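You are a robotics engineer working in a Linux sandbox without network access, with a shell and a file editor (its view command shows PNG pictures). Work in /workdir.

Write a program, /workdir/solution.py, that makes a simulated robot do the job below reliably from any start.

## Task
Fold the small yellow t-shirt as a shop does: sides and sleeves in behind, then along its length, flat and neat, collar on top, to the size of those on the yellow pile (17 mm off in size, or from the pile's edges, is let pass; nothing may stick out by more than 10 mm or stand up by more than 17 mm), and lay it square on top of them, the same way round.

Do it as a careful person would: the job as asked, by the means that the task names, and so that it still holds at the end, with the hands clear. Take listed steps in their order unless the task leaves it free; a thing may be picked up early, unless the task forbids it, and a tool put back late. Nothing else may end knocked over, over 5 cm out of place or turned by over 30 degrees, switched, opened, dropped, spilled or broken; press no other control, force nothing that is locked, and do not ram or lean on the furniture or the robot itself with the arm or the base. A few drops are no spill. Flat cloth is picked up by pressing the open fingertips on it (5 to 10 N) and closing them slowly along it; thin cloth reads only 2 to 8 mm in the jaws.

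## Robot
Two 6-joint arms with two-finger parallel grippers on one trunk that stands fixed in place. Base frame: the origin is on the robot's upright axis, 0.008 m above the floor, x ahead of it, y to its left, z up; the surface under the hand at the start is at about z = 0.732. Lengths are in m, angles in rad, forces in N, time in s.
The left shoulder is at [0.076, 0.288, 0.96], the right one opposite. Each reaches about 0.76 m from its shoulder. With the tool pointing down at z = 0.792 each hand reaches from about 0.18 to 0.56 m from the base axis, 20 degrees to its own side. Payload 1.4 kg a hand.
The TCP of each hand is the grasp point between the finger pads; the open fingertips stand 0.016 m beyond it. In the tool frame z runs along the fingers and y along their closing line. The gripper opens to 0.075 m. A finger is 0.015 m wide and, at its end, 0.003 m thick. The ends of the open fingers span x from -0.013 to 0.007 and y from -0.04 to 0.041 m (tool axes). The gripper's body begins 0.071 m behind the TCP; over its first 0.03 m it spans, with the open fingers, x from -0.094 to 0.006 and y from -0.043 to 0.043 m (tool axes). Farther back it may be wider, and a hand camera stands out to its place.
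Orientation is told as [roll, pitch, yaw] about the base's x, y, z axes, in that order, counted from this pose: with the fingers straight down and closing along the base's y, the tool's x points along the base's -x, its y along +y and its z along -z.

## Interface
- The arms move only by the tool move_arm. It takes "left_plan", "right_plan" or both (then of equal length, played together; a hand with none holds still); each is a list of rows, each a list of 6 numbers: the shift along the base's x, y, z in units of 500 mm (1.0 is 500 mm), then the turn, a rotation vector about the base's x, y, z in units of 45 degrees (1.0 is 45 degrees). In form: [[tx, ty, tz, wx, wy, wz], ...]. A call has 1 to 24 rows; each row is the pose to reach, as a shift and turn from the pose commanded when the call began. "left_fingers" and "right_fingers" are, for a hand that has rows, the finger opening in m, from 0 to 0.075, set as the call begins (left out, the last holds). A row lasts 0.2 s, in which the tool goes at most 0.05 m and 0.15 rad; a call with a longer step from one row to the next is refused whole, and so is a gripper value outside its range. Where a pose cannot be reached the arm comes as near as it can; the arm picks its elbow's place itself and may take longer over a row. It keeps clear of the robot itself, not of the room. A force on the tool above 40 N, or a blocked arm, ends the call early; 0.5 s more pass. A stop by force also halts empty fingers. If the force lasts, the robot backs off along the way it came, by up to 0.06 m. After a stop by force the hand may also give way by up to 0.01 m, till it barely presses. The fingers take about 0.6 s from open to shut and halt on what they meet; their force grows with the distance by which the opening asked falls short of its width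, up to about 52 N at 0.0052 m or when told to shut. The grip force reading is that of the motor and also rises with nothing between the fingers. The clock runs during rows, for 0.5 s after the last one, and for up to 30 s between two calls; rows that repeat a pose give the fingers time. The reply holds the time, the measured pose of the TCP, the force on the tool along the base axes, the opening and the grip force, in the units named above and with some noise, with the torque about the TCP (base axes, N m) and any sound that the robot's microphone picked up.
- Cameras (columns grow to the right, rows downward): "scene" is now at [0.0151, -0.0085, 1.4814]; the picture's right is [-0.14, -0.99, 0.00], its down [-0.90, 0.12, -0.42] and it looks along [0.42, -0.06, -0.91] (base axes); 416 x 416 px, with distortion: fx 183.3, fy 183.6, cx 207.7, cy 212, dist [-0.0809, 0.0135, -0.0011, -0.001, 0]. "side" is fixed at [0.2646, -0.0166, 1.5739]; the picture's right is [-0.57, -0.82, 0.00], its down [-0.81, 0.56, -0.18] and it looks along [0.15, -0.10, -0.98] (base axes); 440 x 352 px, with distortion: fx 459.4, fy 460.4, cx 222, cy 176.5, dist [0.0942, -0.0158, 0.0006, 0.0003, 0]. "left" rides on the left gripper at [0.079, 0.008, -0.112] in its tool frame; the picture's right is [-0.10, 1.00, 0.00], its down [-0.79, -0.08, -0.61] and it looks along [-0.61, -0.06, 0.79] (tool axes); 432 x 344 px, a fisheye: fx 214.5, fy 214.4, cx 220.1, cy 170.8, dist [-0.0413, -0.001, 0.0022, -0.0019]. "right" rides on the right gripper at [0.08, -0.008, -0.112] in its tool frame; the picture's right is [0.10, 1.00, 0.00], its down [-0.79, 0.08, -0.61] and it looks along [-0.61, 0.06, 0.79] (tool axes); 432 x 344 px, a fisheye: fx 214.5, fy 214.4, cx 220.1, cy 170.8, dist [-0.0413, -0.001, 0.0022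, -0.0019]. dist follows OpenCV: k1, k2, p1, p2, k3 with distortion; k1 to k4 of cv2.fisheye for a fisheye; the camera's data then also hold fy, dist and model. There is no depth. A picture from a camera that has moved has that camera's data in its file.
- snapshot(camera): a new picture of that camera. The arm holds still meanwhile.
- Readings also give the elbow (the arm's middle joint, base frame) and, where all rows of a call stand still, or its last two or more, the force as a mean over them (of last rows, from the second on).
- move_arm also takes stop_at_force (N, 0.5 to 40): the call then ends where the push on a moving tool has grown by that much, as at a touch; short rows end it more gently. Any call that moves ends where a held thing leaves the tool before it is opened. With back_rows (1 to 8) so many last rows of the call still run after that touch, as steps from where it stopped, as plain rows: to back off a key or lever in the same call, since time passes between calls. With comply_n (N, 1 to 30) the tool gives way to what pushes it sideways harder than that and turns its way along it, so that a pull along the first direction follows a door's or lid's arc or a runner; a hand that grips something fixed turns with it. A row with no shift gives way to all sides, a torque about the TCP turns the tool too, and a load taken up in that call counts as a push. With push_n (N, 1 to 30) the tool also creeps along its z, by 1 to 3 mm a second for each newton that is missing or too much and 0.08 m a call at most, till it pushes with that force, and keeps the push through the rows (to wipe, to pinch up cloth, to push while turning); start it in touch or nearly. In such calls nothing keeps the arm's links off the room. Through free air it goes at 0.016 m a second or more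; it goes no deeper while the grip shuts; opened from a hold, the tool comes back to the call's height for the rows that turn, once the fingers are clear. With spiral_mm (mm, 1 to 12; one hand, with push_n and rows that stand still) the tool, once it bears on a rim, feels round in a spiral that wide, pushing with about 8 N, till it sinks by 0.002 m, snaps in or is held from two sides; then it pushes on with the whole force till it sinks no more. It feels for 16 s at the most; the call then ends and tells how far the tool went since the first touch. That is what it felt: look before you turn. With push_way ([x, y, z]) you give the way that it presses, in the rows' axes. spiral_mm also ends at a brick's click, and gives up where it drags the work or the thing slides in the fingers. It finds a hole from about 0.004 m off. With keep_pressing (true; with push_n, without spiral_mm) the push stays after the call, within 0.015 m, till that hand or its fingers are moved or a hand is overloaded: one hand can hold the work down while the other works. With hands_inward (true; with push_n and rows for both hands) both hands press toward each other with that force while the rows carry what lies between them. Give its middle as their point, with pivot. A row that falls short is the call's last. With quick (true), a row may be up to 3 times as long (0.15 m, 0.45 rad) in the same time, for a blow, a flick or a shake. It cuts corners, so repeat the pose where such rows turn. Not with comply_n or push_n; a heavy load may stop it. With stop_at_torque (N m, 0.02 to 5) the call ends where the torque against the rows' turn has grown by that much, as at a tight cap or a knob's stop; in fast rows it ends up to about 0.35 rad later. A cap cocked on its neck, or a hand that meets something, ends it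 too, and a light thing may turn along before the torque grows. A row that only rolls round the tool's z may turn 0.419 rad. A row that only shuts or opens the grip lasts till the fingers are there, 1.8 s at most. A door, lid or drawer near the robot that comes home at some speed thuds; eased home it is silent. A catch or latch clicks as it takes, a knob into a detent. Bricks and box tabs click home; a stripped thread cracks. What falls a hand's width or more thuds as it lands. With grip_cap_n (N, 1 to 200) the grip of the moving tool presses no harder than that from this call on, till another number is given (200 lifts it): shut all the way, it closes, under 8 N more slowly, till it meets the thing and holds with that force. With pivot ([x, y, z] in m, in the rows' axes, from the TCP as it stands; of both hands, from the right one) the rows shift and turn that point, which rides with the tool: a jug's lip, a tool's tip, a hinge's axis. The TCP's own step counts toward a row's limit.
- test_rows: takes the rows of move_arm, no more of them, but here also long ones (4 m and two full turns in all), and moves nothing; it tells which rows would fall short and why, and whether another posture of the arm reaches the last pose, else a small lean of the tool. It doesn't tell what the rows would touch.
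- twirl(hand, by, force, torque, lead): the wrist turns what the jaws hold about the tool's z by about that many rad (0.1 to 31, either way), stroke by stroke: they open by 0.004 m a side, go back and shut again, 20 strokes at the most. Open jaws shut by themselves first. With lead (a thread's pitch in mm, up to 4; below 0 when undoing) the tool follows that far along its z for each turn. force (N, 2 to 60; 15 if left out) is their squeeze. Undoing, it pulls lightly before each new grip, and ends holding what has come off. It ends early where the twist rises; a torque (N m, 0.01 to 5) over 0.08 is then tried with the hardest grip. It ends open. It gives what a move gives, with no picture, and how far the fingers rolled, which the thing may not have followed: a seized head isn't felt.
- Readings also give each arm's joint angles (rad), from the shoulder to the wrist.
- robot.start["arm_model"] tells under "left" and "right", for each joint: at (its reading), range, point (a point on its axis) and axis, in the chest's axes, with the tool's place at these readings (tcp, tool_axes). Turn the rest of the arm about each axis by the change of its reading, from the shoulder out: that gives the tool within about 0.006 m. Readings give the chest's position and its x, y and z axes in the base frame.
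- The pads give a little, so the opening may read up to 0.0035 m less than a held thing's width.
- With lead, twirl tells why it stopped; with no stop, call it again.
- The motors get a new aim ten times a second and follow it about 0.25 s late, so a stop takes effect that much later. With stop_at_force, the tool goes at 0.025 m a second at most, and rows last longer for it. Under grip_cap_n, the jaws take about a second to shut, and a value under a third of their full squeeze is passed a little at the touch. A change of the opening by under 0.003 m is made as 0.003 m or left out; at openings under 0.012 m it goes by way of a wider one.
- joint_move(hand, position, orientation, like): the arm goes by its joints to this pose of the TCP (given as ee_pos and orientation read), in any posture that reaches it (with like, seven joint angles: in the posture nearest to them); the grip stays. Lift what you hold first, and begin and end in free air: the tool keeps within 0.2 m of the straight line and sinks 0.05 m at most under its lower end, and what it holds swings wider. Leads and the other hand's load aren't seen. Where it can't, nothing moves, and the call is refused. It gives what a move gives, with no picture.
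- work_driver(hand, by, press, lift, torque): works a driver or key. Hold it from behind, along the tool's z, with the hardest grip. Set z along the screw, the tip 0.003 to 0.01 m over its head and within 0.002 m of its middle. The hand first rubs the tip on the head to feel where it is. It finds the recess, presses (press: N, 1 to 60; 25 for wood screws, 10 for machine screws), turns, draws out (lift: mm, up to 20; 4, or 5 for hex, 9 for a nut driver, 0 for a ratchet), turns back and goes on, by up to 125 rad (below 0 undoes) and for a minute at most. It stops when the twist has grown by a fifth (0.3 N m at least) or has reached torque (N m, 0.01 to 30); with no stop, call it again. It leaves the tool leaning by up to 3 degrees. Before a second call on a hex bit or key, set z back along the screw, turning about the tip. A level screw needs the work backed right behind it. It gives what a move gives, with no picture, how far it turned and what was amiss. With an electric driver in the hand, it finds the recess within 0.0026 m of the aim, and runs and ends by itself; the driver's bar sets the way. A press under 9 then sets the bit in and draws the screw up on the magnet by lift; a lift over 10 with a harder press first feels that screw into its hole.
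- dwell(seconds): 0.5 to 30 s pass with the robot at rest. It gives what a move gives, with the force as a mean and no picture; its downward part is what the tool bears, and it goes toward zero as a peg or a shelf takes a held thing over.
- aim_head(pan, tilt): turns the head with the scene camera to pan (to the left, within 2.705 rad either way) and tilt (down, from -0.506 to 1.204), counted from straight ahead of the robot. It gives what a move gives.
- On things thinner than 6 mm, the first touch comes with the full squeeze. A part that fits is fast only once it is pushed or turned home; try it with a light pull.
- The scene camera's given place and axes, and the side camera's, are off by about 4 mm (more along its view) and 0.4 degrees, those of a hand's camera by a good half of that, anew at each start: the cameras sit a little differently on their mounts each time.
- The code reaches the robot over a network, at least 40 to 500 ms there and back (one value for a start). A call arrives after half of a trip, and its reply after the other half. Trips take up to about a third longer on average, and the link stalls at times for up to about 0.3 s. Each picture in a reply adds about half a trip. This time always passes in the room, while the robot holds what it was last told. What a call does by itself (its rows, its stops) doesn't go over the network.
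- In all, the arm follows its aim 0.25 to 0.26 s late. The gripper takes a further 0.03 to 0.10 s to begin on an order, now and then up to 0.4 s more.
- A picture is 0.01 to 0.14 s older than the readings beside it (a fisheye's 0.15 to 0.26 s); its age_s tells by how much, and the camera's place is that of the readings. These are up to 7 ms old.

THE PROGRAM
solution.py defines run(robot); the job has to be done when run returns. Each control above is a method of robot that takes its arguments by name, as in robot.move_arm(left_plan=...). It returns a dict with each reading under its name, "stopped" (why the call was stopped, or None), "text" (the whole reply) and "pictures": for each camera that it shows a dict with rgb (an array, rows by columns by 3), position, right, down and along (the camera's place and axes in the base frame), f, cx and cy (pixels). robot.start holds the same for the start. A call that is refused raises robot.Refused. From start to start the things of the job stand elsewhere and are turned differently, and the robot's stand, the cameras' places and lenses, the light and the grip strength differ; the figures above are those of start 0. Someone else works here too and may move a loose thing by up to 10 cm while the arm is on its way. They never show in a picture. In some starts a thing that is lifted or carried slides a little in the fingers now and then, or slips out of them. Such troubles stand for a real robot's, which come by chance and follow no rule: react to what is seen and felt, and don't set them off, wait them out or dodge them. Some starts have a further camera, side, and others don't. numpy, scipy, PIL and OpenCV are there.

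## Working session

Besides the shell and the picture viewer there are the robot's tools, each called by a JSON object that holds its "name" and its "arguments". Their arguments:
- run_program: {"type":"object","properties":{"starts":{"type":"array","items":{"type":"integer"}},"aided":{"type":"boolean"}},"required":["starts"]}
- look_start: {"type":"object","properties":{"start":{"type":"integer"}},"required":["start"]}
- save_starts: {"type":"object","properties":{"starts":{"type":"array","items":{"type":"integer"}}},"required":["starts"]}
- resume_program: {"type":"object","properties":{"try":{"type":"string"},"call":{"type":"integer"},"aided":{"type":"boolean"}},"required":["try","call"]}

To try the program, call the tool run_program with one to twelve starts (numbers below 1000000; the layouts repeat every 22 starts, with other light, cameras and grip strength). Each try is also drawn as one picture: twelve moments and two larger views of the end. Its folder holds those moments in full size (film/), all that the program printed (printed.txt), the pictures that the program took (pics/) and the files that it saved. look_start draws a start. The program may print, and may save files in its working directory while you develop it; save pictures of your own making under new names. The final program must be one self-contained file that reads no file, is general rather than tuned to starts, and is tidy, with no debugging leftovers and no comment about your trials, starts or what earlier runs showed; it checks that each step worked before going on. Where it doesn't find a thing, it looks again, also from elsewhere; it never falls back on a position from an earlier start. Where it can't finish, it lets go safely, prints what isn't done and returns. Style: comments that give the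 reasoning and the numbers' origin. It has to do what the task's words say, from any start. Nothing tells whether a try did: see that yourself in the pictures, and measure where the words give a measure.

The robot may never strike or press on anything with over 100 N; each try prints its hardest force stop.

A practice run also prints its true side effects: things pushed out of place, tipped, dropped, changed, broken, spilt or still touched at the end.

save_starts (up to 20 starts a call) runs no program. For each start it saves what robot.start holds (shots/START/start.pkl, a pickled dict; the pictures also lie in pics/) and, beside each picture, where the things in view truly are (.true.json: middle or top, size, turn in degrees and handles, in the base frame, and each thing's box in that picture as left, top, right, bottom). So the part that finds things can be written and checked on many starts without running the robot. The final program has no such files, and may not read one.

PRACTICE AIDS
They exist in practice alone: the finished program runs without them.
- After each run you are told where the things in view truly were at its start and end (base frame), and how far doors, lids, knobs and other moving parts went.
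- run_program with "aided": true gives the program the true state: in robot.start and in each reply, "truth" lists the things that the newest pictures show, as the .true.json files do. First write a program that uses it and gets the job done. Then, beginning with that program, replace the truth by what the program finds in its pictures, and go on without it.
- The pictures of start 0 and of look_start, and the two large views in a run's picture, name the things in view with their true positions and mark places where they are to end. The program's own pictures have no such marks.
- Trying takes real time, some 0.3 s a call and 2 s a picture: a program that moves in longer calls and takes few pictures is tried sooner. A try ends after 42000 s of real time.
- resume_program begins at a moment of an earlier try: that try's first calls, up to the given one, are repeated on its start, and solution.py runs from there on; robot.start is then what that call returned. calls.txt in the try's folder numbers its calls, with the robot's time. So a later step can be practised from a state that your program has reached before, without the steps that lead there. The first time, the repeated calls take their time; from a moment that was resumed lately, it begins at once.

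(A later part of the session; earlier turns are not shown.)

```bash
cd /workdir && cat src/e_hand.py src/g_place.py
```

```text
# ---------------------------------------------------------------------------
# Handling cloth
# ---------------------------------------------------------------------------

TRIES = 4
PRESS = {"push_n": 5, "push_way": [0, 0, -1]}       # with the joints' friction that makes 7 to 10 N
SHOVE = {"push_n": 4, "push_way": [0, 0, -1]}
SHOVE_LAG = 0.008
SHOVE_SPREAD = 0.006


def holding(rig, hands, least=0.0008):
    """Two layers of this cloth read 1.5 mm in the jaws, empty jaws 0."""
    return all(rig.gap(hand) > least for hand in hands)


def rise(rig, goals):
    """Lift the hands after a press. That has lowered their command, to about 8 mm under what they bore on."""
    def note_height(under):
        for hand in goals:
            tcp, axes = rig.asked[hand]
            rig.asked[hand] = np.append(tcp[:2], rig.reading(hand)[0][2] - under), axes

    note_height(0.008)
    rig.go(goals, step=0.015)
    note_height(0.0)


def approach(rig, view, over, opening):
    """Bring the hands over the cloth; False if things no longer lie as in the picture that was planned on."""
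    rig.travel(over, fingers=opening)
    if disturbed(view, rig.look(), rig.cal.table):
        print("Something has been moved; looking again.")
        rig.park()
        return False
    return True


def pinch(rig, view, over, down, lifted, opening, least=0.0013):
    """Press the open fingertips on the cloth, close them and lift it a little.

    Returns the heights at which the hands bore on it; None, with the arms parked, if they got no hold.
    """
    if not approach(rig, view, over, opening):
        return None
    rig.go(down)
    rig.stay(down, 5, **PRESS)
    rig.stay(down, 3, fingers=0.0, **PRESS)
    heights = np.array([rig.tip(hand)[0][2] - rig.cal.table for hand in down])
    NOTE("gap", *[rig.gap(h) * 1e3 for h in down], heights * 1e3)
    if holding(rig, down, least):
        rise(rig, lifted)
        if holding(rig, down, least):
            return heights
    print("A pinch missed; looking again.")
    rig.stay(down, fingers=opening)
    rise(rig, over)
    rig.park()
    return None


def plan_shove(rig, start, goal, spots):
    """Poses that slide cloth from one frame to another under fingertips at spots {hand: (u, v, heading, pitch)}."""
    shift, turn = (goal.origin - start.origin) * [1, 1, 0], goal.yaw - start.yaw
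    shift = shift + SHOVE_LAG * unit(shift) * (len(spots) > 1)

    def poses(s, height, give):
        frame = Frame(*(start.origin + s * shift), start.yaw + s * turn)
        return {hand: rig.ease(hand, frame.at(u, v + SIDE[hand] * SHOVE_SPREAD * pitch / 0.65 * (s > 0), height), (frame.yaw + heading, pitch, 0.0), give)
                for hand, (u, v, heading, pitch) in spots.items()}

    exact = np.array([0.02, 0.7, 0.02])
    path = [poses(s, 0.015, exact) for s in np.linspace(0, 1, 4 + int(abs(turn) / 0.12))]
    return [poses(0, 0.08, LOOSE)] + path + [poses(1, 0.08, LOOSE)]


def shove(rig, view, plan):
    """Cloth grips the fingertips and itself better than the table, so under a light press it slides as one piece."""
    if approach(rig, view, plan[0], OPEN):
        rig.go(plan[1])
        rig.stay(plan[1], 7, **SHOVE)
        rig.follow(plan[2:-1], step=0.015, rest=1, **SHOVE)
        rise(rig, plan[-1])
        rig.park()


def bring_within_reach(rig, view, shirt, outline, reach, overhang):
    """Slide the shirt with both hands, no farther than needed, to where reach(frame) raises no Trouble.

    Returns the frame aimed at, or None if the shirt can stay. overhang is how far it may leave the bare table.
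    """
    def plan(place):
        if box_distance(rig.pile.local(place.at(*rim.T))[:, :2], [0.11, 0.09]).min() < 0.02:
            raise Trouble("the pile is in the way")
        for u, v in ((0.0, 0.0), (0.015, 0.01), (0.015, -0.01)):        # a shove may fall short by so much
            reach(place.moved(u, v))
        ways = [unit(shirt.local(place.at(0.22, 0.0))[:2] - [0.22, 0.0]), (-1.0, 0.0)]
        return place, first_plan(lambda spots: plan_shove(rig, shirt, place, spots),
                                 [stance(middle, *way) for way in ways for middle in (0.22, 0.19, 0.25, 0.16)])

    def stance(middle, du, dv):
        # Cloth wrinkles where it is pushed or left to trail far, so the hands stand abreast, ahead of its middle.
        # They lean in from the sides, so that they fit next to each other.
        return {hand: (middle + 0.06 * du + 0.11 * side * dv, outline[0, 1] * (0.3 * dv + 0.7 * side * abs(du)),
                       -side * np.pi / 2, 0.65) for hand, side in SIDE.items()}

    def cost(place):
        off = View.sample(off_table, place.at(*rim.T)[:, 1::-1] / 0.005 + [160, 0], 1.0).max()
        return np.linalg.norm(place.at(*rim.T) - shirt.at(*rim.T), axis=1).max() + 3 * max(0.0, off - overhang)

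    try:
        reach(shirt)
        return None
    except Trouble:
        rim = outline_points(outline, 0.03)[0]
    grid = Frame(0, -0.8, rig.cal.table, 0).at(0.005 * np.arange(200)[:, None], 0.005 * np.arange(320))
    off_table = 0.005 * cv2.distanceTransform(np.uint8(view.classes(grid) == 0), cv2.DIST_L2, 3)
    places = [shirt.moved(u, v, turn) for u in np.arange(-0.24, 0.11, 0.01) for v in np.arange(-0.24, 0.25, 0.02)
              for turn in (0.0, -shirt.yaw / 2, -shirt.yaw)]
    place, steps = first_plan(plan, sorted(places, key=cost))
    NOTE("shove", shirt.local(place.origin)[:2] * 1e3, np.degrees(place.yaw - shirt.yaw), place.origin[:2] * 1e3)
    shove(rig, view, steps)
    return place


# ---------------------------------------------------------------------------
# Laying the folded shirt on the pile
# ---------------------------------------------------------------------------

DP = dict(a=0.12, op=0.06, out=0.002, u=0.0, vend=-0.024, zend=0.015, top=0.075, a1=0.3, op2=0.03, sweep=0.03)
BESIDE = 0.24


def measure_packet(view, guess):
    """The folded shirt, in a frame at its middle; size runs from the fold to the collar's points."""
    packet = Piece(view, search(view, FOLDED * 1.03, guess, 0.012, turn=0.7), -LENGTH / 2, LENGTH / 2, 0.02)
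    if min(len(packet.near), len(packet.far)) < 8:
        raise Trouble("the folded shirt's ends can't be made out")
    near, far = np.median(packet.near[:, 0]), np.sort(packet.far[:, 0])[-2]
    length = far - near
    packet = Piece(view, packet.frame.moved((near + far) / 2, 0.0), -length / 2, length / 2, 0.02)
    packet.length = length
    NOTE("packet", length * 1e3, packet.widths * 1e3, guess.local(packet.frame.origin)[:2] * 1e3, np.degrees(wrap(packet.frame.yaw - guess.yaw)))
    return packet


def locate_packet(view, guess):
    frame, share = fit_outline(view, FOLDED * 1.04, search(view, FOLDED * 1.04, guess, 0.012, turn=0.7), 0.012, (5, 4))
    NOTE("located", share * 100, guess.local(frame.origin)[:2] * 1e3, np.degrees(wrap(frame.yaw - guess.yaw)))
    return frame


def plan_twist(rig, start, goal):
    """One hand presses on the middle, its wrist rolling evenly about its rest."""
    def plan(option):
        share, hand, turn = option
        end = Frame(*(start.origin + share * (goal.origin - start.origin)), start.yaw + turn)
        # While it turns, its corners sweep a circle that has to clear the pile.
        if abs(turn) > 0.5 and share > 0 and np.linalg.norm((end.origin - rig.pile.origin)[:2]) < 0.28:
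            raise Trouble("the pile is in the way")
        heading = bearing(hand, (start.origin + end.origin) / 2) - start.yaw - turn / 2
        return end, plan_shove(rig, start, end, {hand: (0.0, 0.0, heading, 0.0)})

    turn = wrap(goal.yaw - start.yaw)
    return first_plan(plan, [(share, hand, turn * part) for part in (1.0, 0.5) for share in (1.0, 0.7, 0.4, 0.0) for hand in HANDS[::-1]])


def bring_beside_pile(rig, frame):
    for _ in range(TRIES + 2):
        TAG("turn", frame.moved(-0.22, 0))
        view = rig.look()
        frame = locate_packet(view, frame)
        u, v, _ = rig.pile.local(frame.origin)
        if abs(u) < 0.015 and BESIDE - 0.012 < v < BESIDE + 0.08 and abs(wrap(frame.yaw - rig.pile.yaw)) < 0.09:
            return frame, view
        goal = Frame(*rig.pile.at(0.0, BESIDE + 0.005)[:2], rig.cal.table, rig.pile.yaw)
        frame, plan = plan_twist(rig, frame, goal)
        shove(rig, view, plan)
    raise Trouble("the folded shirt could not be brought beside the pile")


def lay_on_pile(rig, frame):
    def pose(frame, v, height, lean=DP["a"], give=np.array([0.1, 0.7, 0.1])):
        return {"right": rig.ease("right", frame.at(DP["u"], v, height), (frame.yaw, 0.0, lean), give)}

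    pile = rig.pile
    rig.face(pile.at(0.0, BESIDE))
    for _ in range(TRIES):
        frame, view = bring_beside_pile(rig, frame)
        TAG("packet", frame.moved(-0.22, 0))
        packet = measure_packet(look_from_above(rig, frame), frame)
        frame = packet.frame
        v = -packet.widths.mean() / 2 + DP["op"] / 2 * np.cos(DP["a"]) - DP["out"]
        if pinch(rig, view, pose(frame, v, 0.09), pose(frame, v, 0.016), pose(frame, v, 0.03), DP["op"], 0.0046) is None:
            DP["op"] = min(DP["op"] + 0.01, 0.075)
            continue
        TAG("drag", pile.moved(-0.22, 0))
        e, top = DP["op"] - DP["out"] - packet.widths.mean() / 2 + DP["vend"], DP["top"]
        rig.follow([pose(pile, v, w, a) for v, w, a in ((0.14, 0.025, DP["a"]), (0.08, 0.05, DP["a"]), (0.03, 0.85 * top, DP["a1"]), (e + 0.035, top, DP["a1"]), (e + 0.012, 0.055, DP["a1"]), (e, DP["zend"], DP["a1"]))])
        rig.stay(["right"], fingers=DP["op2"])
        rig.follow([pose(pile, e - DP["sweep"], DP["zend"], DP["a1"]), pose(pile, e - DP["sweep"], 0.08)], step=0.015)
        TAG("laid", pile.moved(-0.22, 0))
        look_from_above(rig, pile)
        rig.park()
        rig.look()
        return
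    raise Trouble("the folded shirt could not be picked up")
```

```bash
cd /workdir && cat src/f_fold.py; cat dev/hooks.py dev/s3.py dev/v.py dev/mk.sh dev/g.sh dev/sum.sh dev/tops.sh dev/last.sh
```

```text
# ---------------------------------------------------------------------------
# Folding
# ---------------------------------------------------------------------------

WIDTH, LENGTH = 0.181, 0.219
SLEEVE_SLANT = 0.55
CUFF = np.array([0.311, 0.245])
SP = dict(op=0.04, line=0.097, ua=-0.02, ub=-0.01, du=0.016, h=0.04, hend=0.016, a1=0.15, sweep=0.04, op2=0.022, rho1=0.5, edge=0.085)
CP = dict(n=11, bulge=0.05, deep=0.0, zs=0.0, op=0.044, inset=0.021, h0=0.9, h1=2.0, hend=0.03, a1=0.2, sweep=0.03, op2=0.022, draw=0.08, top=0.2, dv=0.003, end=0.0)


def cuff_point(depth):
    return CUFF + depth * np.array([np.sin(SLEEVE_SLANT), -np.cos(SLEEVE_SLANT)])


def sleeve_pose(rig, hand, shirt, side, place, height, s, give):
    heading = shirt.yaw + side * (SLEEVE_SLANT - (SLEEVE_SLANT + SP["rho1"]) * s)
    return {hand: rig.ease(hand, shirt.at(place[0], side * place[1], height),
                           (heading, 0.45 + 0.1 * s, side * SP["a1"] * s), give, 0.015 + 0.022 * s)}


def sleeve_hand(rig, shirt, side):
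    """The hand that reaches both the cuff and the place where it is to lie."""
    def check(hand):
        if distance(hand, shirt.at(0.32, side * 0.23)) > 0.63 or distance(hand, shirt.at(0.34, -side * 0.035)) > 0.675:
            raise Trouble("a sleeve is out of reach")
        sleeve_pose(rig, hand, shirt, side, (0.32, 0.23), 0.008, 0, LEVEL)
        sleeve_pose(rig, hand, shirt, side, (0.335, -0.085), 0.016, 1, LOOSE)
        return hand

    return first_plan(check, by_nearness([0, side]))


def fold_side(rig, view, shirt, outline, side, floor):
    """Carry one cuff over the back, which takes that side along. Returns the shirt's frame, or None without a hold."""
    def pose(*where):
        return sleeve_pose(rig, hand, shirt, side, *where)

    hand, grip = sleeve_hand(rig, shirt, side), cuff_point(SP["op"] / 2 - 0.004)
    touch = pinch(rig, view, pose(grip, 0.07, 0, FREE), pose(grip, 0.008, 0, LEVEL), pose(grip, 0.02, 0, LOOSE), SP["op"])
    if touch is None:
        return None
    low = floor + SP["hend"] + np.clip(touch[0] - 0.0045, -0.004, 0.008)
    before = shirt
    shirt, share = fit_outline(rig.look(), outline, shirt, CLOTH_EDGE)
    held = shirt.local(rig.tip(hand)[0])[:2] * [1, side]
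    NOTE("pinched", side, hand[0], round(rig.gap(hand) * 1e3, 1), (before.local(shirt.at(0.33, side * 0.21))[:2] - [0.33, side * 0.21]) * 1e3, np.degrees(shirt.yaw - before.yaw), held * 1e3)
    travel, arc = 2 * (held[1] - SP["line"]), []
    for s in np.linspace(0.15, 1, 12):
        over = (1 - np.cos(np.pi * s)) / 2
        end = held + [np.interp(over, [0, 0.35, 0.65, 0.9], [0, SP["ua"], SP["ub"], SP["du"]]), -travel * over]
        arc.append(pose(end, SP["h"] * np.sin(np.pi * s) + low, s, LOOSE))
    rig.follow(arc, step=0.045)
    if not holding(rig, [hand]):
        print("The cuff slipped out.")
    for _ in range(2):
        edge = rig.look().trace(shirt, *[(0.02, side * 0.1), (0.25, side * 0.1)][::side], 0.005, 0.045)
        if len(edge) < 15:
            break
        hem, chest = side * np.polyval(fit_line(*edge.T), [0.02, 0.25]) - SP["edge"]
        NOTE("edge", np.array([hem, chest]) * 1e3, len(edge))
        if max(hem, chest) < 0.003:
            break
        across = np.clip(1.2 * chest - 0.15 * hem, 0.0, 0.015)
        end = end + [np.clip(0.6 * hem + 0.25 * across, 0.0, 0.015), -across]
        rig.go(pose(end, low, 1, FREE))
    off = end - SP["sweep"] * np.array([np.sin(SP["rho1"]), np.cos(SP["rho1"])])
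    rig.stay([hand], fingers=SP["op2"])
    rig.follow([pose(off, low, 1, LOOSE), pose(off, low + 0.03, 1, LOOSE)], step=0.012)
    rig.go(pose(end, low + 0.08, 1, FREE), step=0.03)
    rig.park()
    return shirt


def fold_sides(rig):
    for _ in range(TRIES + 2):
        shirt, view = find_flat_shirt(rig)
        TAG("side", shirt)
        if bring_within_reach(rig, view, shirt, PATTERN, lambda f: [sleeve_hand(rig, f, side) for side in (-1, 1)], 0.0):
            continue
        shirt = fold_side(rig, view, shirt, PATTERN, -1, 0.0)
        if shirt:
            break
    else:
        raise Trouble("the right sleeve could not be picked up")
    half = np.vstack([PATTERN[:13], STRIP[-2:]])
    for _ in range(TRIES):
        view = rig.look()
        shirt, share = fit_outline(view, PATTERN[:13], search(view, half, shirt, CLOTH_EDGE), CLOTH_EDGE)
        TAG("side2", shirt)
        if bring_within_reach(rig, view, shirt, half, lambda f: sleeve_hand(rig, f, 1), 0.0):
            continue
        edge = view.trace(shirt, (0.41, -0.09), (0.01, -0.09), CLOTH_EDGE)
        outline = np.vstack([PATTERN[:13], edge[::6], [(-0.002, edge[-1, 1])]])
        moved = fold_side(rig, view, shirt, outline, 1, 0.006)
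        if moved:
            return moved
    raise Trouble("the left sleeve could not be picked up")


def find_strip(rig, guess):
    """The shirt with both sides folded in, in a frame that puts its neck where the pattern has it."""
    TAG("strip", guess)
    view = rig.look()
    strip = Piece(view, search(view, STRIP, guess, 0.008), 0.0, 0.445, 0.008)
    neck = strip.far[abs(strip.far[:, 1]) < 0.022, 0]
    if len(neck) < 3:
        raise Trouble("the collar can't be made out")
    strip = Piece(view, strip.frame.moved(np.median(neck) - NECK - 0.001, 0.0), 0.0, 0.445, 0.008)
    NOTE("strip", strip.widths * 1e3, *[SIDE[h] * 1e3 * np.interp([0.02, 0.12, 0.22, 0.32, 0.40], *strip.sides[h][::int(SIDE[h])].T) for h in HANDS], guess.local(strip.frame.at(0.42, 0))[:2] * 1e3)
    return strip


def shoulder_poses(rig, strip, us, v, height, s, give):
    heading = CP["h0"] + (CP["h1"] - CP["h0"]) * min(1.0, 2 * s)
    return {hand: rig.ease(hand, strip.at(u, SIDE[hand] * v, w),
                           (strip.yaw - SIDE[hand] * heading, 0.65, -SIDE[hand] * CP["a1"] * s), give)
            for hand, u, w in zip(HANDS, us + np.zeros(2), height + np.zeros(2))}


def fold_length(rig, frame):
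    """Take both shoulders and lay the collar half back over the hem half, which brings the front up."""
    def reach(place):
        if max(distance(hand, place.at(0.422, 0.07 * SIDE[hand])) for hand in HANDS) > 0.63 or place.origin[0] < 0.16:
            raise Trouble("a shoulder is out of reach")
        shoulder_poses(rig, place, 0.422, 0.07, 0.012, 0, LEVEL)

    for _ in range(TRIES + 2):
        strip = find_strip(rig, frame)
        TAG("len", strip.frame)
        frame = bring_within_reach(rig, strip.view, strip.frame, STRIP, reach, 0.02)
        if frame:
            continue
        frame = strip.frame
        v = strip.widths[1] / 2 - CP["inset"]
        edges = np.interp([v, -v], *strip.far[::-1, ::-1].T).clip(0.41, 0.436)
        grips = edges - (CP["op"] / 2 + CP["deep"]) * np.sin(CP["h0"])
        take = [shoulder_poses(rig, frame, grips, v + 0.02, 0.07, 0, FREE),
                shoulder_poses(rig, frame, grips, v, 0.012, 0, LEVEL),
                shoulder_poses(rig, frame, grips, v, 0.025, 0.05, LOOSE)]
        touch = pinch(rig, strip.view, *take, CP["op"])
        if touch is None:
            continue
        low = CP["hend"] + np.clip(touch - 0.007, -0.004, 0.004)
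        # Lifting draws the hem along by about half the height; it has to end on the table, in sight.
        us = np.arange(-0.05, 0.12, 0.005)
        beside = frame.at(us[:, None], [-0.11, 0.11])
        hidden = ((strip.view.classes(beside) == 0) | (beside[..., 0] < 0.215)).any(1)
        pull = np.clip(max(us[hidden], default=-0.1) + 0.02, 0.01, 0.08)
        NOTE("shoulders", edges * 1e3, "pull", pull * 1e3, frame.origin[:2] * 1e3)
        v += CP["dv"]
        rig.follow([shoulder_poses(rig, frame, grips + pull * s, v, CP["draw"] * (0.4 + 0.6 * s), 0.1 * s, FREE) for s in (0.3, 0.6, 1.0)], step=0.03)
        drawn = 0.4 * CP["draw"] - 0.012
        frame, skew = frame.moved(pull + drawn, 0.0), grips - grips.mean()
        start, end = grips.mean() - drawn, CP["end"]
        path = []
        for s in np.linspace(0, 1, CP["n"] + 1)[1:]:
            over = (1 - np.cos(np.pi * s)) / 2
            path.append(shoulder_poses(rig, frame, start + (end - start) * over + skew * (1 - over), v,
                                       CP["draw"] * (1 - s) + low * s + CP["bulge"] * np.sin(np.pi * s), 0.1 + 0.9 * over, FREE if s < 0.5 else LOOSE))
        rig.follow(path, step=0.14, spin=0.42, quick=True)
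        TAG("cend", frame.moved(0.305, 0, np.pi))
        for _ in range(3):
            fold = rig.look().trace(frame, (end + 0.185, 0.06), (end + 0.185, -0.06), 0.014, 0.05)
            if len(fold) < 4:
                break
            short = CP["top"] - (np.median(fold[:, 0]) - end)
            NOTE("fold", end * 1e3, short * 1e3, "hem", HEM(frame), np.degrees(fit_line(*fold.T[::-1])[0]))
            step = min(2 * short, 0.03, frame.at(end, [-v, v])[:, 0].min() - 0.195)
            if step < 0.006:
                break
            end -= step
            rig.go(shoulder_poses(rig, frame, end, v, low, 1, LOOSE))
        rig.stay(HANDS, fingers=CP["op2"])
        rig.follow(first_plan(lambda sweep: [shoulder_poses(rig, frame, end - sweep * np.sin(CP["h1"]), v - sweep * np.cos(CP["h1"]), low + z, 1, LOOSE) for z in (CP["zs"], 0.03)], [CP["sweep"], 0.02, 0.01, 0.0]), step=0.012)
        rig.go(shoulder_poses(rig, frame, end + 0.04, v + 0.03, 0.13, 1, FREE), step=0.03)
        rig.park()
        return frame.moved(end + CP["top"] - LENGTH / 2, 0.0, np.pi)
    raise Trouble("the shoulders could not be picked up")

# ---- development hooks ----
import os, time, pickle
START=int(os.getcwd().split('start')[-1].split('_')[0]) if 'start' in os.getcwd() else -1
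T0=time.time()
def LOG(*a):
    with open('log.txt','a') as f: print(*a,file=f)
np.set_printoptions(suppress=True,linewidth=200)
CTX={'frame':None,'tag':'','n':0,'calls':0}
_play=Rig.play
def play(s,paths,fingers=None,**o):
    r=_play(s,paths,fingers,**o)
    F=CTX['frame']
    ex={k:v for k,v in s.reply.items() if isinstance(v,str) and k not in('text','stopped','stops so far')}
    if ex: LOG('   EXTRA',ex)
    if F is not None:
        for h in paths:
            p,R=s.reading(h)
            LOG(f"{CTX['tag']:8s} t={s.reply['t']:.1f} rt={time.time()-T0:.0f} {h[0]} tip={(F.local(s.tip(h)[0])*1e3).round(1)} lag={((p-s.asked[h][0])*1e3).round(1)} {np.degrees(rot_vector(R@s.asked[h][1].T)).round(1)} F={s.reply[h+'_ft_force']} gap={s.gap(h)*1e3:.1f} gf={s.reply[h+'_finger_force']} m={inverse(h,p,R)[1].min():.2f} {r or ''}")
    return r
Rig.play=play
def look(s,camera='scene'):
    r=s.robot.snapshot(camera=camera); view=View(r['pictures'][camera])
    view.pose=s.cal.camera_pose(camera,view,s.reading(camera) if camera in HANDS else None) if camera!='side' else view.told
    F=CTX['frame']; CTX['truth']=[t for t in r.get('truth') or [] if 'own_corners' in t]
    if F is not None:
        CTX['n']+=1
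        pickle.dump(dict(pic=r['pictures'][camera],pose=view.pose,frame=(*F.origin,F.yaw),truth=r.get('truth'),tips={h:s.tip(h) for h in HANDS}),open(f"v{CTX['n']:02d}_{camera}_{CTX['tag']}.pkl",'wb'))
        if r.get('truth') and camera=='scene':
            for t in r['truth']:
                if 'own_corners' in t: LOG('   truth',(F.local(np.array(t['own_corners']+[t['neck']]))*1e3).round().astype(int).tolist(),'top',round((t['top_z']-F.origin[2])*1e3))
    return view
Rig.look=look
def tag(t): CTX['tag']=t
def save_state(rig,name,**kw):
    os.makedirs('/workdir/state',exist_ok=True)
    pickle.dump(dict(errors=rig.cal.errors,table=rig.cal.table,asked=rig.asked,t=rig.reply['t'],**kw),open(name+'.state','wb')); LOG('STATE',name,rig.reply['t'])
def begin(robot):
    rig=Rig(robot); rig.park(); fn=f'/workdir/state/cal_{START}.pkl'
    if os.path.exists(fn):
        d=pickle.load(open(fn,'rb')); rig.cal.errors,rig.cal.table=d['errors'],d['table']; F=Frame(*d['F']); rig.face(F.at(0.23,0)+[0,-0.1,0])
    else:
        F=calibrate(rig); LOG('cal',F.origin,F.yaw,rig.reply['t'],time.time()-T0)
        d=dict(errors=rig.cal.errors,table=rig.cal.table,F=(*F.origin,F.yaw))
        pickle.dump(d,open('cal.state','wb'))
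        try: pickle.dump(d,open(fn,'wb'))
        except OSError as e: LOG('nocache',e)
    CTX['frame']=F
    return rig,F


import glob,traceback
def fmt(x):
    if isinstance(x,np.ndarray): return '['+' '.join(str(int(round(v))) if np.isfinite(v) else 'nan' for v in x.ravel())+']'
    if isinstance(x,(float,np.floating)): return '%.1f'%x if abs(x)<30 else '%.0f'%x
    return str(x)
def NOTE(*a): LOG('RES',*map(fmt,a))
def TAG(t,F=None):
    CTX['tag']=t
    if F is not None: CTX['frame']=F
_print=print
def print(*a,**k):
    if 'file' not in k: LOG('RES SAY',*a)
    else: _print(*a,**k)
def saved_frame(run,pat,k=-1): return Frame(*pickle.load(open(sorted(glob.glob(f'/workdir/runs/{run}_start{START}/v*{pat}.pkl'))[k],'rb'))['frame'])
def resume(robot):
    rig=Rig(robot); d=pickle.load(open(f'/workdir/state/cal_{START}.pkl','rb')); rig.cal.errors,rig.cal.table=d['errors'],d['table']; return rig
def run(robot):
    for k,v in globals().get('VAR',{}).get(START,{}).items():
        if isinstance(v,dict): globals()[k].update(v)
        else: globals()[k]=v
    try: main(robot)
    except Exception as e: LOG('RES FAIL',repr(e)[:200],'|',' '.join(l.split(',')[-1].strip()[3:]+':'+l.split(',')[1][6:] for l in traceback.format_exc().splitlines() if l.startswith('  File')))
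def main(robot):
    rig,F=begin(robot); TAG('pile'); find_pile(rig); NOTE('pile',rig.pile.origin*1e3,np.degrees(rig.pile.yaw))
    lay_on_pile(rig,fold_length(rig,fold_sides(rig)))
def HEM(F): return F.local(np.array(CTX['truth'][0]['own_corners'][:2]))[:,0]*1e3 if CTX['truth'] else ''
def CORN(F): return F.local(np.array(CTX['truth'][0]['corners']))*1e3 if CTX['truth'] else ''
def drag_test(robot,run,path,look=True):
    rig=resume(robot); rig.pile=pile=saved_frame(run,'laid').moved(0.22,0); frame=saved_frame(run,'packet').moved(0.22,0); TAG('packet',frame.moved(-0.22,0)); view=rig.look()
    def pose(frame,v,height,lean=DP['a'],give=np.array([0.1,0.7,0.1])): return {'right':rig.ease('right',frame.at(DP['u'],v,height),(frame.yaw,0.0,lean),give)}
    packet=measure_packet(look_from_above(rig,frame),frame); frame=packet.frame
    v=-packet.widths.mean()/2+DP['op']/2*np.cos(DP['a'])-DP['out']
    if pinch(rig,view,pose(frame,v,0.09),pose(frame,v,0.016),pose(frame,v,0.03),DP['op'],0.0046) is None: return
    TAG('drag',pile.moved(-0.22,0)); e=DP['op']-DP['out']-packet.widths.mean()/2+DP['vend']
    for v,w,a in path(e):
        rig.go(pose(pile,v,w,a))
        if look: rig.look(); NOTE('at',v*1e3,w*1e3,CORN(pile)); rig.look('right')
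    rig.stay(['right'],fingers=DP['op2']); rig.follow([pose(pile,e-DP['sweep'],w,a),pose(pile,e-DP['sweep'],0.08)],step=0.015)
    TAG('laid',pile.moved(-0.22,0)); measure_packet(look_from_above(rig,pile),pile); rig.park(); rig.look(); NOTE('end',CORN(pile))
DP.update(a=0.22,op=0.05,out=0.006,u=-0.012)
def main(robot): drag_test(robot,'034',lambda e:((0.15,0.025,0.22),(0.125,0.07,0.3),(0.08,0.075,0.3),(0.03,0.08,0.3),(e+0.045,0.075,0.3),(e+0.015,0.05,0.3),(e,0.018,0.3)))
#!/bin/bash
cd /workdir; cat src/[a-y]_*.py dev/hooks.py "$@" > solution.py; python3 -c "import solution"
#!/bin/bash
r=${RUN:-$(ls /workdir/runs | tail -1 | cut -c1-3)}
for d in $(ls -d /workdir/runs/${r}_start* | sort -V); do grep -E "$1" $d/log.txt | cut -c1-${2:-160} | sed "s/^/${d##*start} /"; done
#!/bin/bash
/workdir/dev/g.sh "RES ($1)" ${2:-130} | sed 's/RES //' | awk '{s=$1; $1=""; a[s]=a[s] $0 ";"} END{for(k in a) print k, a[k]}' | sed 's/pinched/P/g; s/edge/e/g; s/SAY A pinch missed; looking again./MISS/g; s/gap/g/g' | sort -n
#!/bin/bash
r=${RUN:-$(ls /workdir/runs | tail -1 | cut -c1-3)}
for d in $(ls -d /workdir/runs/${r}_start* | sort -V); do echo ${d##*start} tops $(grep -o "] top [0-9]*" $d/log.txt | cut -c7- | tr '\n' ' '); done
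#!/bin/bash
# last.sh PATTERN [N] : of the newest run, each start's last (or Nth) view matching PATTERN
r=${RUN:-$(ls /workdir/runs | tail -1 | cut -c1-3)}
for d in $(ls -d /workdir/runs/${r}_start* | sort -V); do if [ -z "$2" ]; then ls $d/v*$1*.pkl 2>/dev/null | tail -1; else ls $d/v*$1*.pkl 2>/dev/null | sed -n "$2p"; fi; done
```

{"name": "resume_program", "arguments": {"try": "034_start4", "call": 80, "aided": true}}

```text
start 4: the program ran to its end; ended at 197 s after 36 calls; force stops 0; side effects: none; picture: runs/035_start4/film.png
truly, at the start (base frame, m): small yellow t-shirt middle [0.431, -0.02, 0.745], its own corners (two of the hem, then the upper outer ends) [[0.196, -0.182, 0.744], [0.203, 0.151, 0.744], [0.55, 0.229, 0.744], [0.54, -0.275, 0.745]], the middle of its top edge [0.634, -0.025, 0.744], 100% lying open; folded yellow t-shirt middle [0.369, -0.49, 0.773], turned -87.0 degrees; folded yellow t-shirt middle [0.381, -0.483, 0.752], turned -90.0 degrees
truly, at the end (base frame, m): small yellow t-shirt middle [0.351, -0.5, 0.798], its own corners (two of the hem, then the upper outer ends) [[0.413, -0.437, 0.789], [0.43, -0.536, 0.79], [0.345, -0.523, 0.797], [0.343, -0.479, 0.789]], the middle of its top edge [0.471, -0.499, 0.786], 29% lying open; folded yellow t-shirt middle [0.369, -0.491, 0.773], turned -87.0 degrees; folded yellow t-shirt middle [0.381, -0.483, 0.752], turned -90.0 degrees
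```

```bash
cd /workdir && dev/g.sh RES; cat src/d_cal.py; ls runs/035_start4; cat dev/top.py dev/wide.py dev/low.py dev/ld.py dev/lay.py
```

```text
4 RES packet 225 [190 195] [6 10] -0.1
4 RES gap 7.9 [7]
4 RES at 150 25.0 [-125 276 -17 -92 102 22 110 151 16 86 274 -25]
4 RES at 125 70 [-122 226 -22 -86 72 69 108 114 56 87 211 -27]
4 RES at 80 75 [-120 178 -22 -86 26 75 108 67 62 88 159 -27]
4 RES at 30 80 [-121 143 -11 -87 -21 73 107 23 67 88 134 -22]
4 RES at -31 75 [-126 100 19 -87 -79 61 108 -32 61 86 109 2]
4 RES at -61 50 [-125 79 24 -89 -104 32 107 -61 37 87 87 14]
4 RES at -76 18.0 [-124 73 28 -96 -110 9 109 -70 8 87 83 16]
4 RES packet 220 [195 201] [0 -6] 6.0
4 RES end [-125 74 27 -104 -112 16 113 -68 9 87 83 15]


# ---------------------------------------------------------------------------
# Finding the shirt and the pile
# ---------------------------------------------------------------------------

# Where the head looks for things, in this order: ahead, then to both sides.
GLANCES = [(0.45, 0.0), (0.4, -0.3), (0.4, 0.3), (0.2, -0.5), (0.2, 0.5)]
# Swing from the shirt's bearing, reach, height, pitch, lean and roll: spread over the poses of the work.
CALIBRATION_POSES = [(0.2, 0.40, 0.20, 0.15, 0.0, 0.0), (0.4, 0.52, 0.11, 0.45, 0.1, 0.6),
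                     (0.3, 0.33, 0.11, 0.1, -0.3, 1.1), (0.0, 0.42, 0.10, 0.1, 0.2, 0.2),
                     (0.0, 0.58, 0.12, 0.55, 0.1, -0.4), (-0.45, 0.47, 0.11, 0.1, 0.1, -1.1),
                     (-0.3, 0.30, 0.11, 0.45, 0.2, -1.0), (0.1, 0.26, 0.15, 0.4, -0.1, 0.0)]
# How far yaw, pitch and lean may be off: at a pinch the two fingertips must stay level.
LEVEL, LOOSE, FREE = np.array([0.4, 0.6, 0.01]), np.array([0.6, 0.6, 0.5]), np.array([0.5, 0.8, 1.3])


def first_plan(planner, options):
    """The plan for the first option that the arms can carry out."""
    trouble = Trouble("there is no room to work in")
    for option in options:
        try:
            return planner(option)
        except Trouble as why:
            trouble = why
    raise trouble


def find_flat_shirt(rig):
    for glance in GLANCES:
        rig.face(glance)
        view = rig.look()
        guess = search(view, PATTERN, Frame(0.2, 0.0, rig.cal.table, 0.0), CLOTH_EDGE, 0.7, np.pi, 0.008)
        shirt, share = fit_outline(view, PATTERN, guess, CLOTH_EDGE)
        if share > 0.5:
            return shirt, view
    raise Trouble("no flat yellow shirt was found")


def calibrate(rig):
    """Find the flat shirt and use it to calibrate the cameras and arms. Returns its frame."""
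    def shoot(camera):
        view = rig.look(camera)
        reading = rig.reading(camera) if camera in HANDS else None
        edges = cal.match(view, shirt)
        if edges is not None:
            shots.append((camera, view, reading, edges))
            if reading:
                cal.note_fingertips(camera, view, reading)
        return view

    for _ in range(3):
        cal = rig.cal = Calibration()
        shirt = find_flat_shirt(rig)[0]
        middle, shots = shirt.at(0.23, 0.0), []
        for aside in (-0.45, 0.25, -0.1):
            rig.face(middle + [0.0, aside, 0.0])
            before = shoot("scene")
        for hand in HANDS:
            side = SIDE[hand]
            for k, (swing, reach, height, pitch, lean, roll) in enumerate(CALIBRATION_POSES):
                arm = Frame(*shoulder(hand)[:2], cal.table, bearing(hand, middle) + side * swing)
                axes = aim(arm.yaw, pitch, side * lean) @ rot_z(side * roll)
                # A pose too close to the beam is taken farther out, or not at all.
                tips = [tip for tip in arm.at(reach + np.array([0.0, 0.04, 0.08]), 0.0, height)
                        if rig.room(hand, tip, axes).min() > -0.05]
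                if tips:
                    rig.travel({hand: (tips[0], axes)})
                    shoot(hand)
                if k == 0:      # the first pose is high; the low ones need the arm's worst error known
                    shirt = cal.solve(shots, shirt)[0]
            rig.park([hand])
        shirt, misfit = cal.solve(shots, shirt)
        cameras = [shot[0] for shot in shots]
        if misfit < 1.0 and min(map(cameras.count, HANDS)) >= 4 and not disturbed(before, rig.look(), cal.table):
            return shirt
    raise Trouble("the cameras and arms could not be calibrated")


def look_from_above(rig, thing):
    """A hand camera's picture from straight over a folded shirt, which shows its outline and not its sides."""
    def plan(option):
        hand, heading = option
        # So placed, the camera has the shirt's width just between the fingers and the picture's rim.
        spot = Frame(*thing.origin, wrap(2 * thing.yaw) / 2)
        return {hand: rig.ease(hand, spot.at(0.04, 0.02 * heading, 0.215),
                               (spot.yaw + heading * np.pi / 2, -0.03, -0.4 * heading), FREE)}

    hands = by_nearness(thing.origin)
    goal = first_plan(plan, [(hand, heading * SIDE[hand]) for hand in hands for heading in (1, -1)])
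    rig.travel(goal, fingers=OPEN)
    view = rig.look(*goal)
    view.warmth[:] = 1.0        # nothing hides the cloth from here: all that isn't yellow lies beyond its edge
    return view


def fit_pile(view, guess):
    """The top shirt's frame and the share of its outline seen. Its size in the picture tells its height."""
    fits = [fit_outline(view, FOLDED, search(view, FOLDED, guess.moved(0, 0, turn), 0.0, 0.12, 0.8, 0.004), 0.0,
                        (16, 8, 4), height_known=False) for turn in np.arange(4) * np.pi / 2]
    return max(fits, key=lambda fit: fit[1])


def find_pile(rig):
    """Find the pile with the head, near where it was if that is known, and measure it from above."""
    tries = [(rig.pile.origin, 0.12)] if rig.pile else []
    for spot, span in tries + [(glance, 0.4) for glance in GLANCES[1:]]:
        rig.face(spot)
        # From the head the pile's top and sides are one patch, which is centred at about half its height.
        guess = search(rig.look(), FOLDED, Frame(*spot[:2], rig.cal.table, 0.0), 0.02, span, np.pi / 2, 0.008)
        guess = guess.moved(0, 0, w=0.04)
        try:
            pile, share = fit_pile(look_from_above(rig, guess), guess)
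        except Trouble:
            continue
        finally:
            rig.park()
        if share > 0.78 and 0.015 < pile.origin[2] - rig.cal.table < 0.1:
            rig.pile = pile
            return
    raise Trouble("the yellow pile was not found")
calls.txt
film
film.png
log.txt
pics
printed.txt
solution.py
v01_scene_packet.pkl
v02_right_packet.pkl
v03_scene_packet.pkl
v04_scene_drag.pkl
v05_right_drag.pkl
v06_scene_drag.pkl
v07_right_drag.pkl
v08_scene_drag.pkl
v09_right_drag.pkl
v10_scene_drag.pkl
v11_right_drag.pkl
v12_scene_drag.pkl
v13_right_drag.pkl
v14_scene_drag.pkl
v15_right_drag.pkl
v16_scene_drag.pkl
v17_right_drag.pkl
v18_right_laid.pkl
v19_scene_laid.pkl
"""top.py files... : any saved views as pictures from above in their frames, with the nominal 189x229 box"""
import sys,pickle,os
from PIL import Image,ImageDraw
exec(open('/workdir/src/a_geom.py').read()); exec(open('/workdir/src/b_vision.py').read())
rows=[[]]
for f in sys.argv[1:]:
    if f=='/': rows.append([]); continue
    d=pickle.load(open(f,'rb')); v=View(d['pic']); v.pose=d['pose']; F=Frame(*d['frame']); strip='_park' in f or 'strip' in f
    W=int(os.environ.get('W',200)); r=0.26/W; H=int((0.5 if strip else 0.3)/r); z=0.008 if strip else 0.0 if 'pile' in f else 0.016
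    uv=v.project(F.at(0.22-(np.arange(H)[:,None]-H/2)*r,-(np.arange(W)-W/2)*r,z)).astype(np.float32)
    a=cv2.remap(d['pic']['rgb'],uv[...,0],uv[...,1],cv2.INTER_CUBIC); a=(a*(205/np.percentile(a[...,0],90))).clip(0,255).astype(np.uint8)
    im=Image.fromarray(a); D=ImageDraw.Draw(im); D.text((3,3),f.split('start')[-1][:-4],fill=(255,0,255)); l=0.226 if strip else 0.1145
    for sx in(-1,1):
        for sy in(-1,1): x,y=W/2+sx*0.0945/r,H/2+sy*l/r; D.line([(x-sx*14,y),(x,y),(x,y-sy*14)],fill=(0,0,255))
    rows[-1].append(im)
M=Image.new('RGB',(W*max(map(len,rows)),sum(r[0].height for r in rows if r))); y=0
for r in rows:
    for k,i in enumerate(r): M.paste(i,(k*W,y))
    y+=r[0].height if r else 0
M.save('/tmp/a.png')
exec(open('/workdir/dev/ld.py').read())
ims=[]; N=int(os.environ.get('W',260))
for f in sys.argv[1:]:
    v,F,d=ld(f.split('runs/')[1]); r=0.66/N
    uv=v.project(F.at(0.53-np.arange(N)[:,None]*r,0.33-np.arange(N)*r,0.006)).astype(np.float32); a=cv2.remap(d['pic']['rgb'],uv[...,0],uv[...,1],2); a=(a*(210/np.percentile(a[...,0],90))).clip(0,255).astype(np.uint8); cv2.putText(a,f.split('start')[1][:-4],(3,10),0,0.35,(255,0,255)); ims.append(a)
n=1560//N
Image.fromarray(np.vstack([np.hstack((ims+[ims[0]*0]*n)[k:k+min(n,len(ims))]) for k in range(0,len(ims),n)])).save('/tmp/a.png')
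exec(open('/workdir/dev/ld.py').read())
ims=[]
for f in sys.argv[1:]:
    v,F,d=ld(f.split('runs/')[1]); c=F.local(v.pose[0]); a=np.round(np.arctan2(-c[1],-c[0])/(np.pi/2))*np.pi/2; A=F.moved(0,0,a); r=0.0007
    uv=v.project(A.at(0,0.18-np.arange(514)*r,0.07-np.arange(200)[:,None]*r)).astype(np.float32); im=cv2.remap(d['pic']['rgb'],uv[...,0],uv[...,1],2); im=(im*(220/np.percentile(im[...,0],95))).clip(0,255).astype(np.uint8); ims.append(im); print((c*1e3).round())
Image.fromarray(np.vstack([np.hstack((ims+[ims[0]*0]*3)[k:k+3]) for k in range(0,len(ims),3)])).save('/tmp/a.png')
import sys,pickle,os,glob
from PIL import Image,ImageDraw
for f in sorted(glob.glob('/workdir/src/[a-y]_*.py')): exec(open(f).read())
np.set_printoptions(suppress=True,linewidth=200)
def ld(pat,k=-1):
    d=pickle.load(open(sorted(glob.glob('/workdir/runs/'+pat))[k],'rb')); v=View(d['pic']); v.pose=d['pose']; return v,Frame(*d['frame']),d
import json,pickle,glob
exec(open('/workdir/src/a_geom.py').read()); exec(open('/workdir/src/b_vision.py').read()); exec(open('/workdir/src/c_rig.py').read())
def layout(s):
    th=[]
    for c in ('scene','side','right','left'):
        try: th+=json.load(open(f'/workdir/shots/{s}/pics/000_{c}.true.json'))['things']
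        except FileNotFoundError: pass
    sh=[t for t in th if 'own_corners' in t][0]; ps=sorted([t for t in th if t['name'].startswith('folded')],key=lambda t:-t['centre'][2])
    c=np.array(sh['own_corners']); o=(c[0]+c[1])/2; d=np.array(sh['neck'])-o
    F=Frame(o[0],o[1],o[2]-0.003,np.arctan2(d[1],d[0])); p=ps[0] if ps else {6:dict(centre=[0.57,-0.26,0],foot_top_z=[0,0.776],yaw=-75),19:dict(centre=[0.341,-0.481,0],foot_top_z=[0,0.783],yaw=-123)}[s]
    return F,Frame(p['centre'][0],p['centre'][1],p['foot_top_z'][1],wrap(np.radians(p['yaw']+90)))
if __name__=='__main__':
    from PIL import Image,ImageDraw
    ims=[]
    for s in range(22):
        F,P=layout(s); print(s,F.origin.round(3),round(np.degrees(F.yaw)),'pile',P.origin.round(3),round(np.degrees(P.yaw)),'in shirt',F.local(P.origin).round(2)[:2])
        v=View(pickle.load(open(f'/workdir/shots/{s}/start.pkl','rb'))['pictures']['scene']); r=0.005
        uv=v.project(Frame(0,0,F.origin[2],0).at(0.95-np.arange(190)[:,None]*r,0.7-np.arange(300)*r)).astype(np.float32)
        im=Image.fromarray(cv2.remap(v.lens['rgb'],uv[...,0],uv[...,1],cv2.INTER_LINEAR)); d=ImageDraw.Draw(im)
        px=lambda p:[((0.7-q[1])/r,(0.95-q[0])/r) for q in p]
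        d.polygon(px(F.at(*PATTERN.T)),outline=(255,0,0)); d.polygon(px(P.at(np.array([-1,1,1,-1])*.114,np.array([1,1,-1,-1])*.095)),outline=(0,0,255))
        d.polygon(px(Frame(0.23,0,0,0).at(*PATTERN.T)),outline=(0,255,0)); d.text((3,3),str(s),fill=(255,0,255)); ims.append(im)
    M=Image.new('RGB',(1500,950))
    for k,i in enumerate(ims): M.paste(i,(k%5*300,k//5*190))
    M.save('/tmp/a.png')
```

View /workdir/runs/035_start4/film.png

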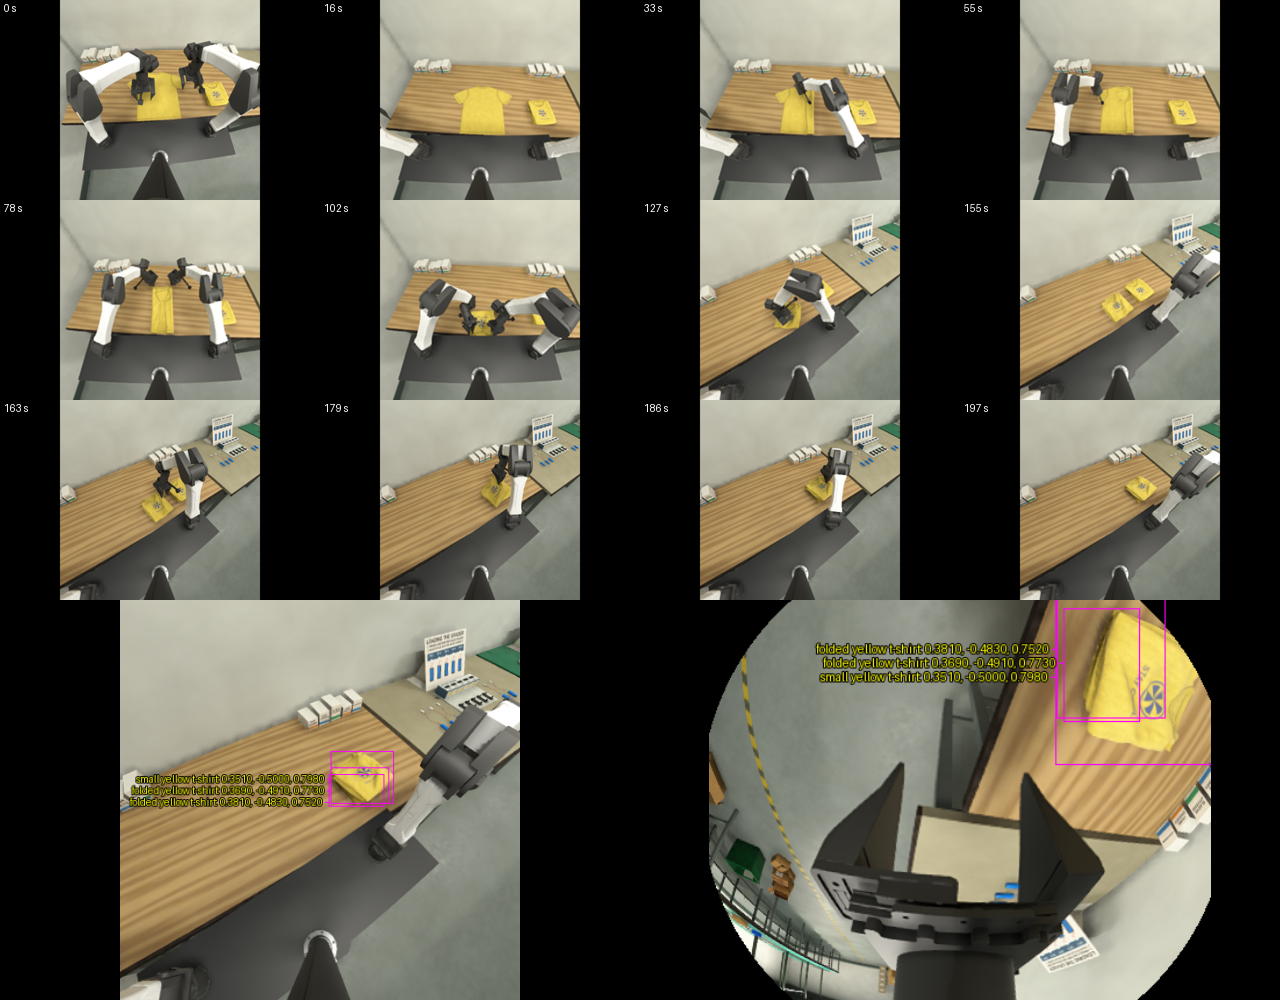

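```bash
cd /workdir && cat dev/mont.py; python3 - <<'E'
import pickle,glob,numpy as np
from PIL import Image
fs=['v02_right_packet','v05_right_drag','v07_right_drag','v11_right_drag','v13_right_drag','v15_right_drag','v17_right_drag','v18_right_laid']
ims=[pickle.load(open(f'/workdir/runs/035_start4/{f}.pkl','rb'))['pic']['rgb'] for f in fs]
Image.fromarray(np.vstack([np.hstack(ims[:4]),np.hstack(ims[4:])])).save('/tmp/a.png')
E
```

```text
import sys,glob,os
from PIL import Image, ImageDraw
def mont(files,out,cols=4,W=432,H=352,scale=1):
    ims=[Image.open(f).convert('RGB') for f in files]
    W=max(i.width for i in ims);H=max(i.height for i in ims)
    M=Image.new('RGB',(W*cols,H*((len(ims)+cols-1)//cols)))
    for k,(i,f) in enumerate(zip(ims,files)):
        ImageDraw.Draw(i).text((3,3),os.path.basename(f),fill=(255,0,255))
        M.paste(i,(k%cols*W,k//cols*H))
    if scale!=1: M=M.resize((int(M.width*scale),int(M.height*scale)),Image.LANCZOS)
    M.save(out)
if __name__=='__main__':
    cols=int(os.environ.get('C',4)); mont(sys.argv[1:],'/tmp/a.png',cols,scale=float(os.environ.get('S',1)))
```

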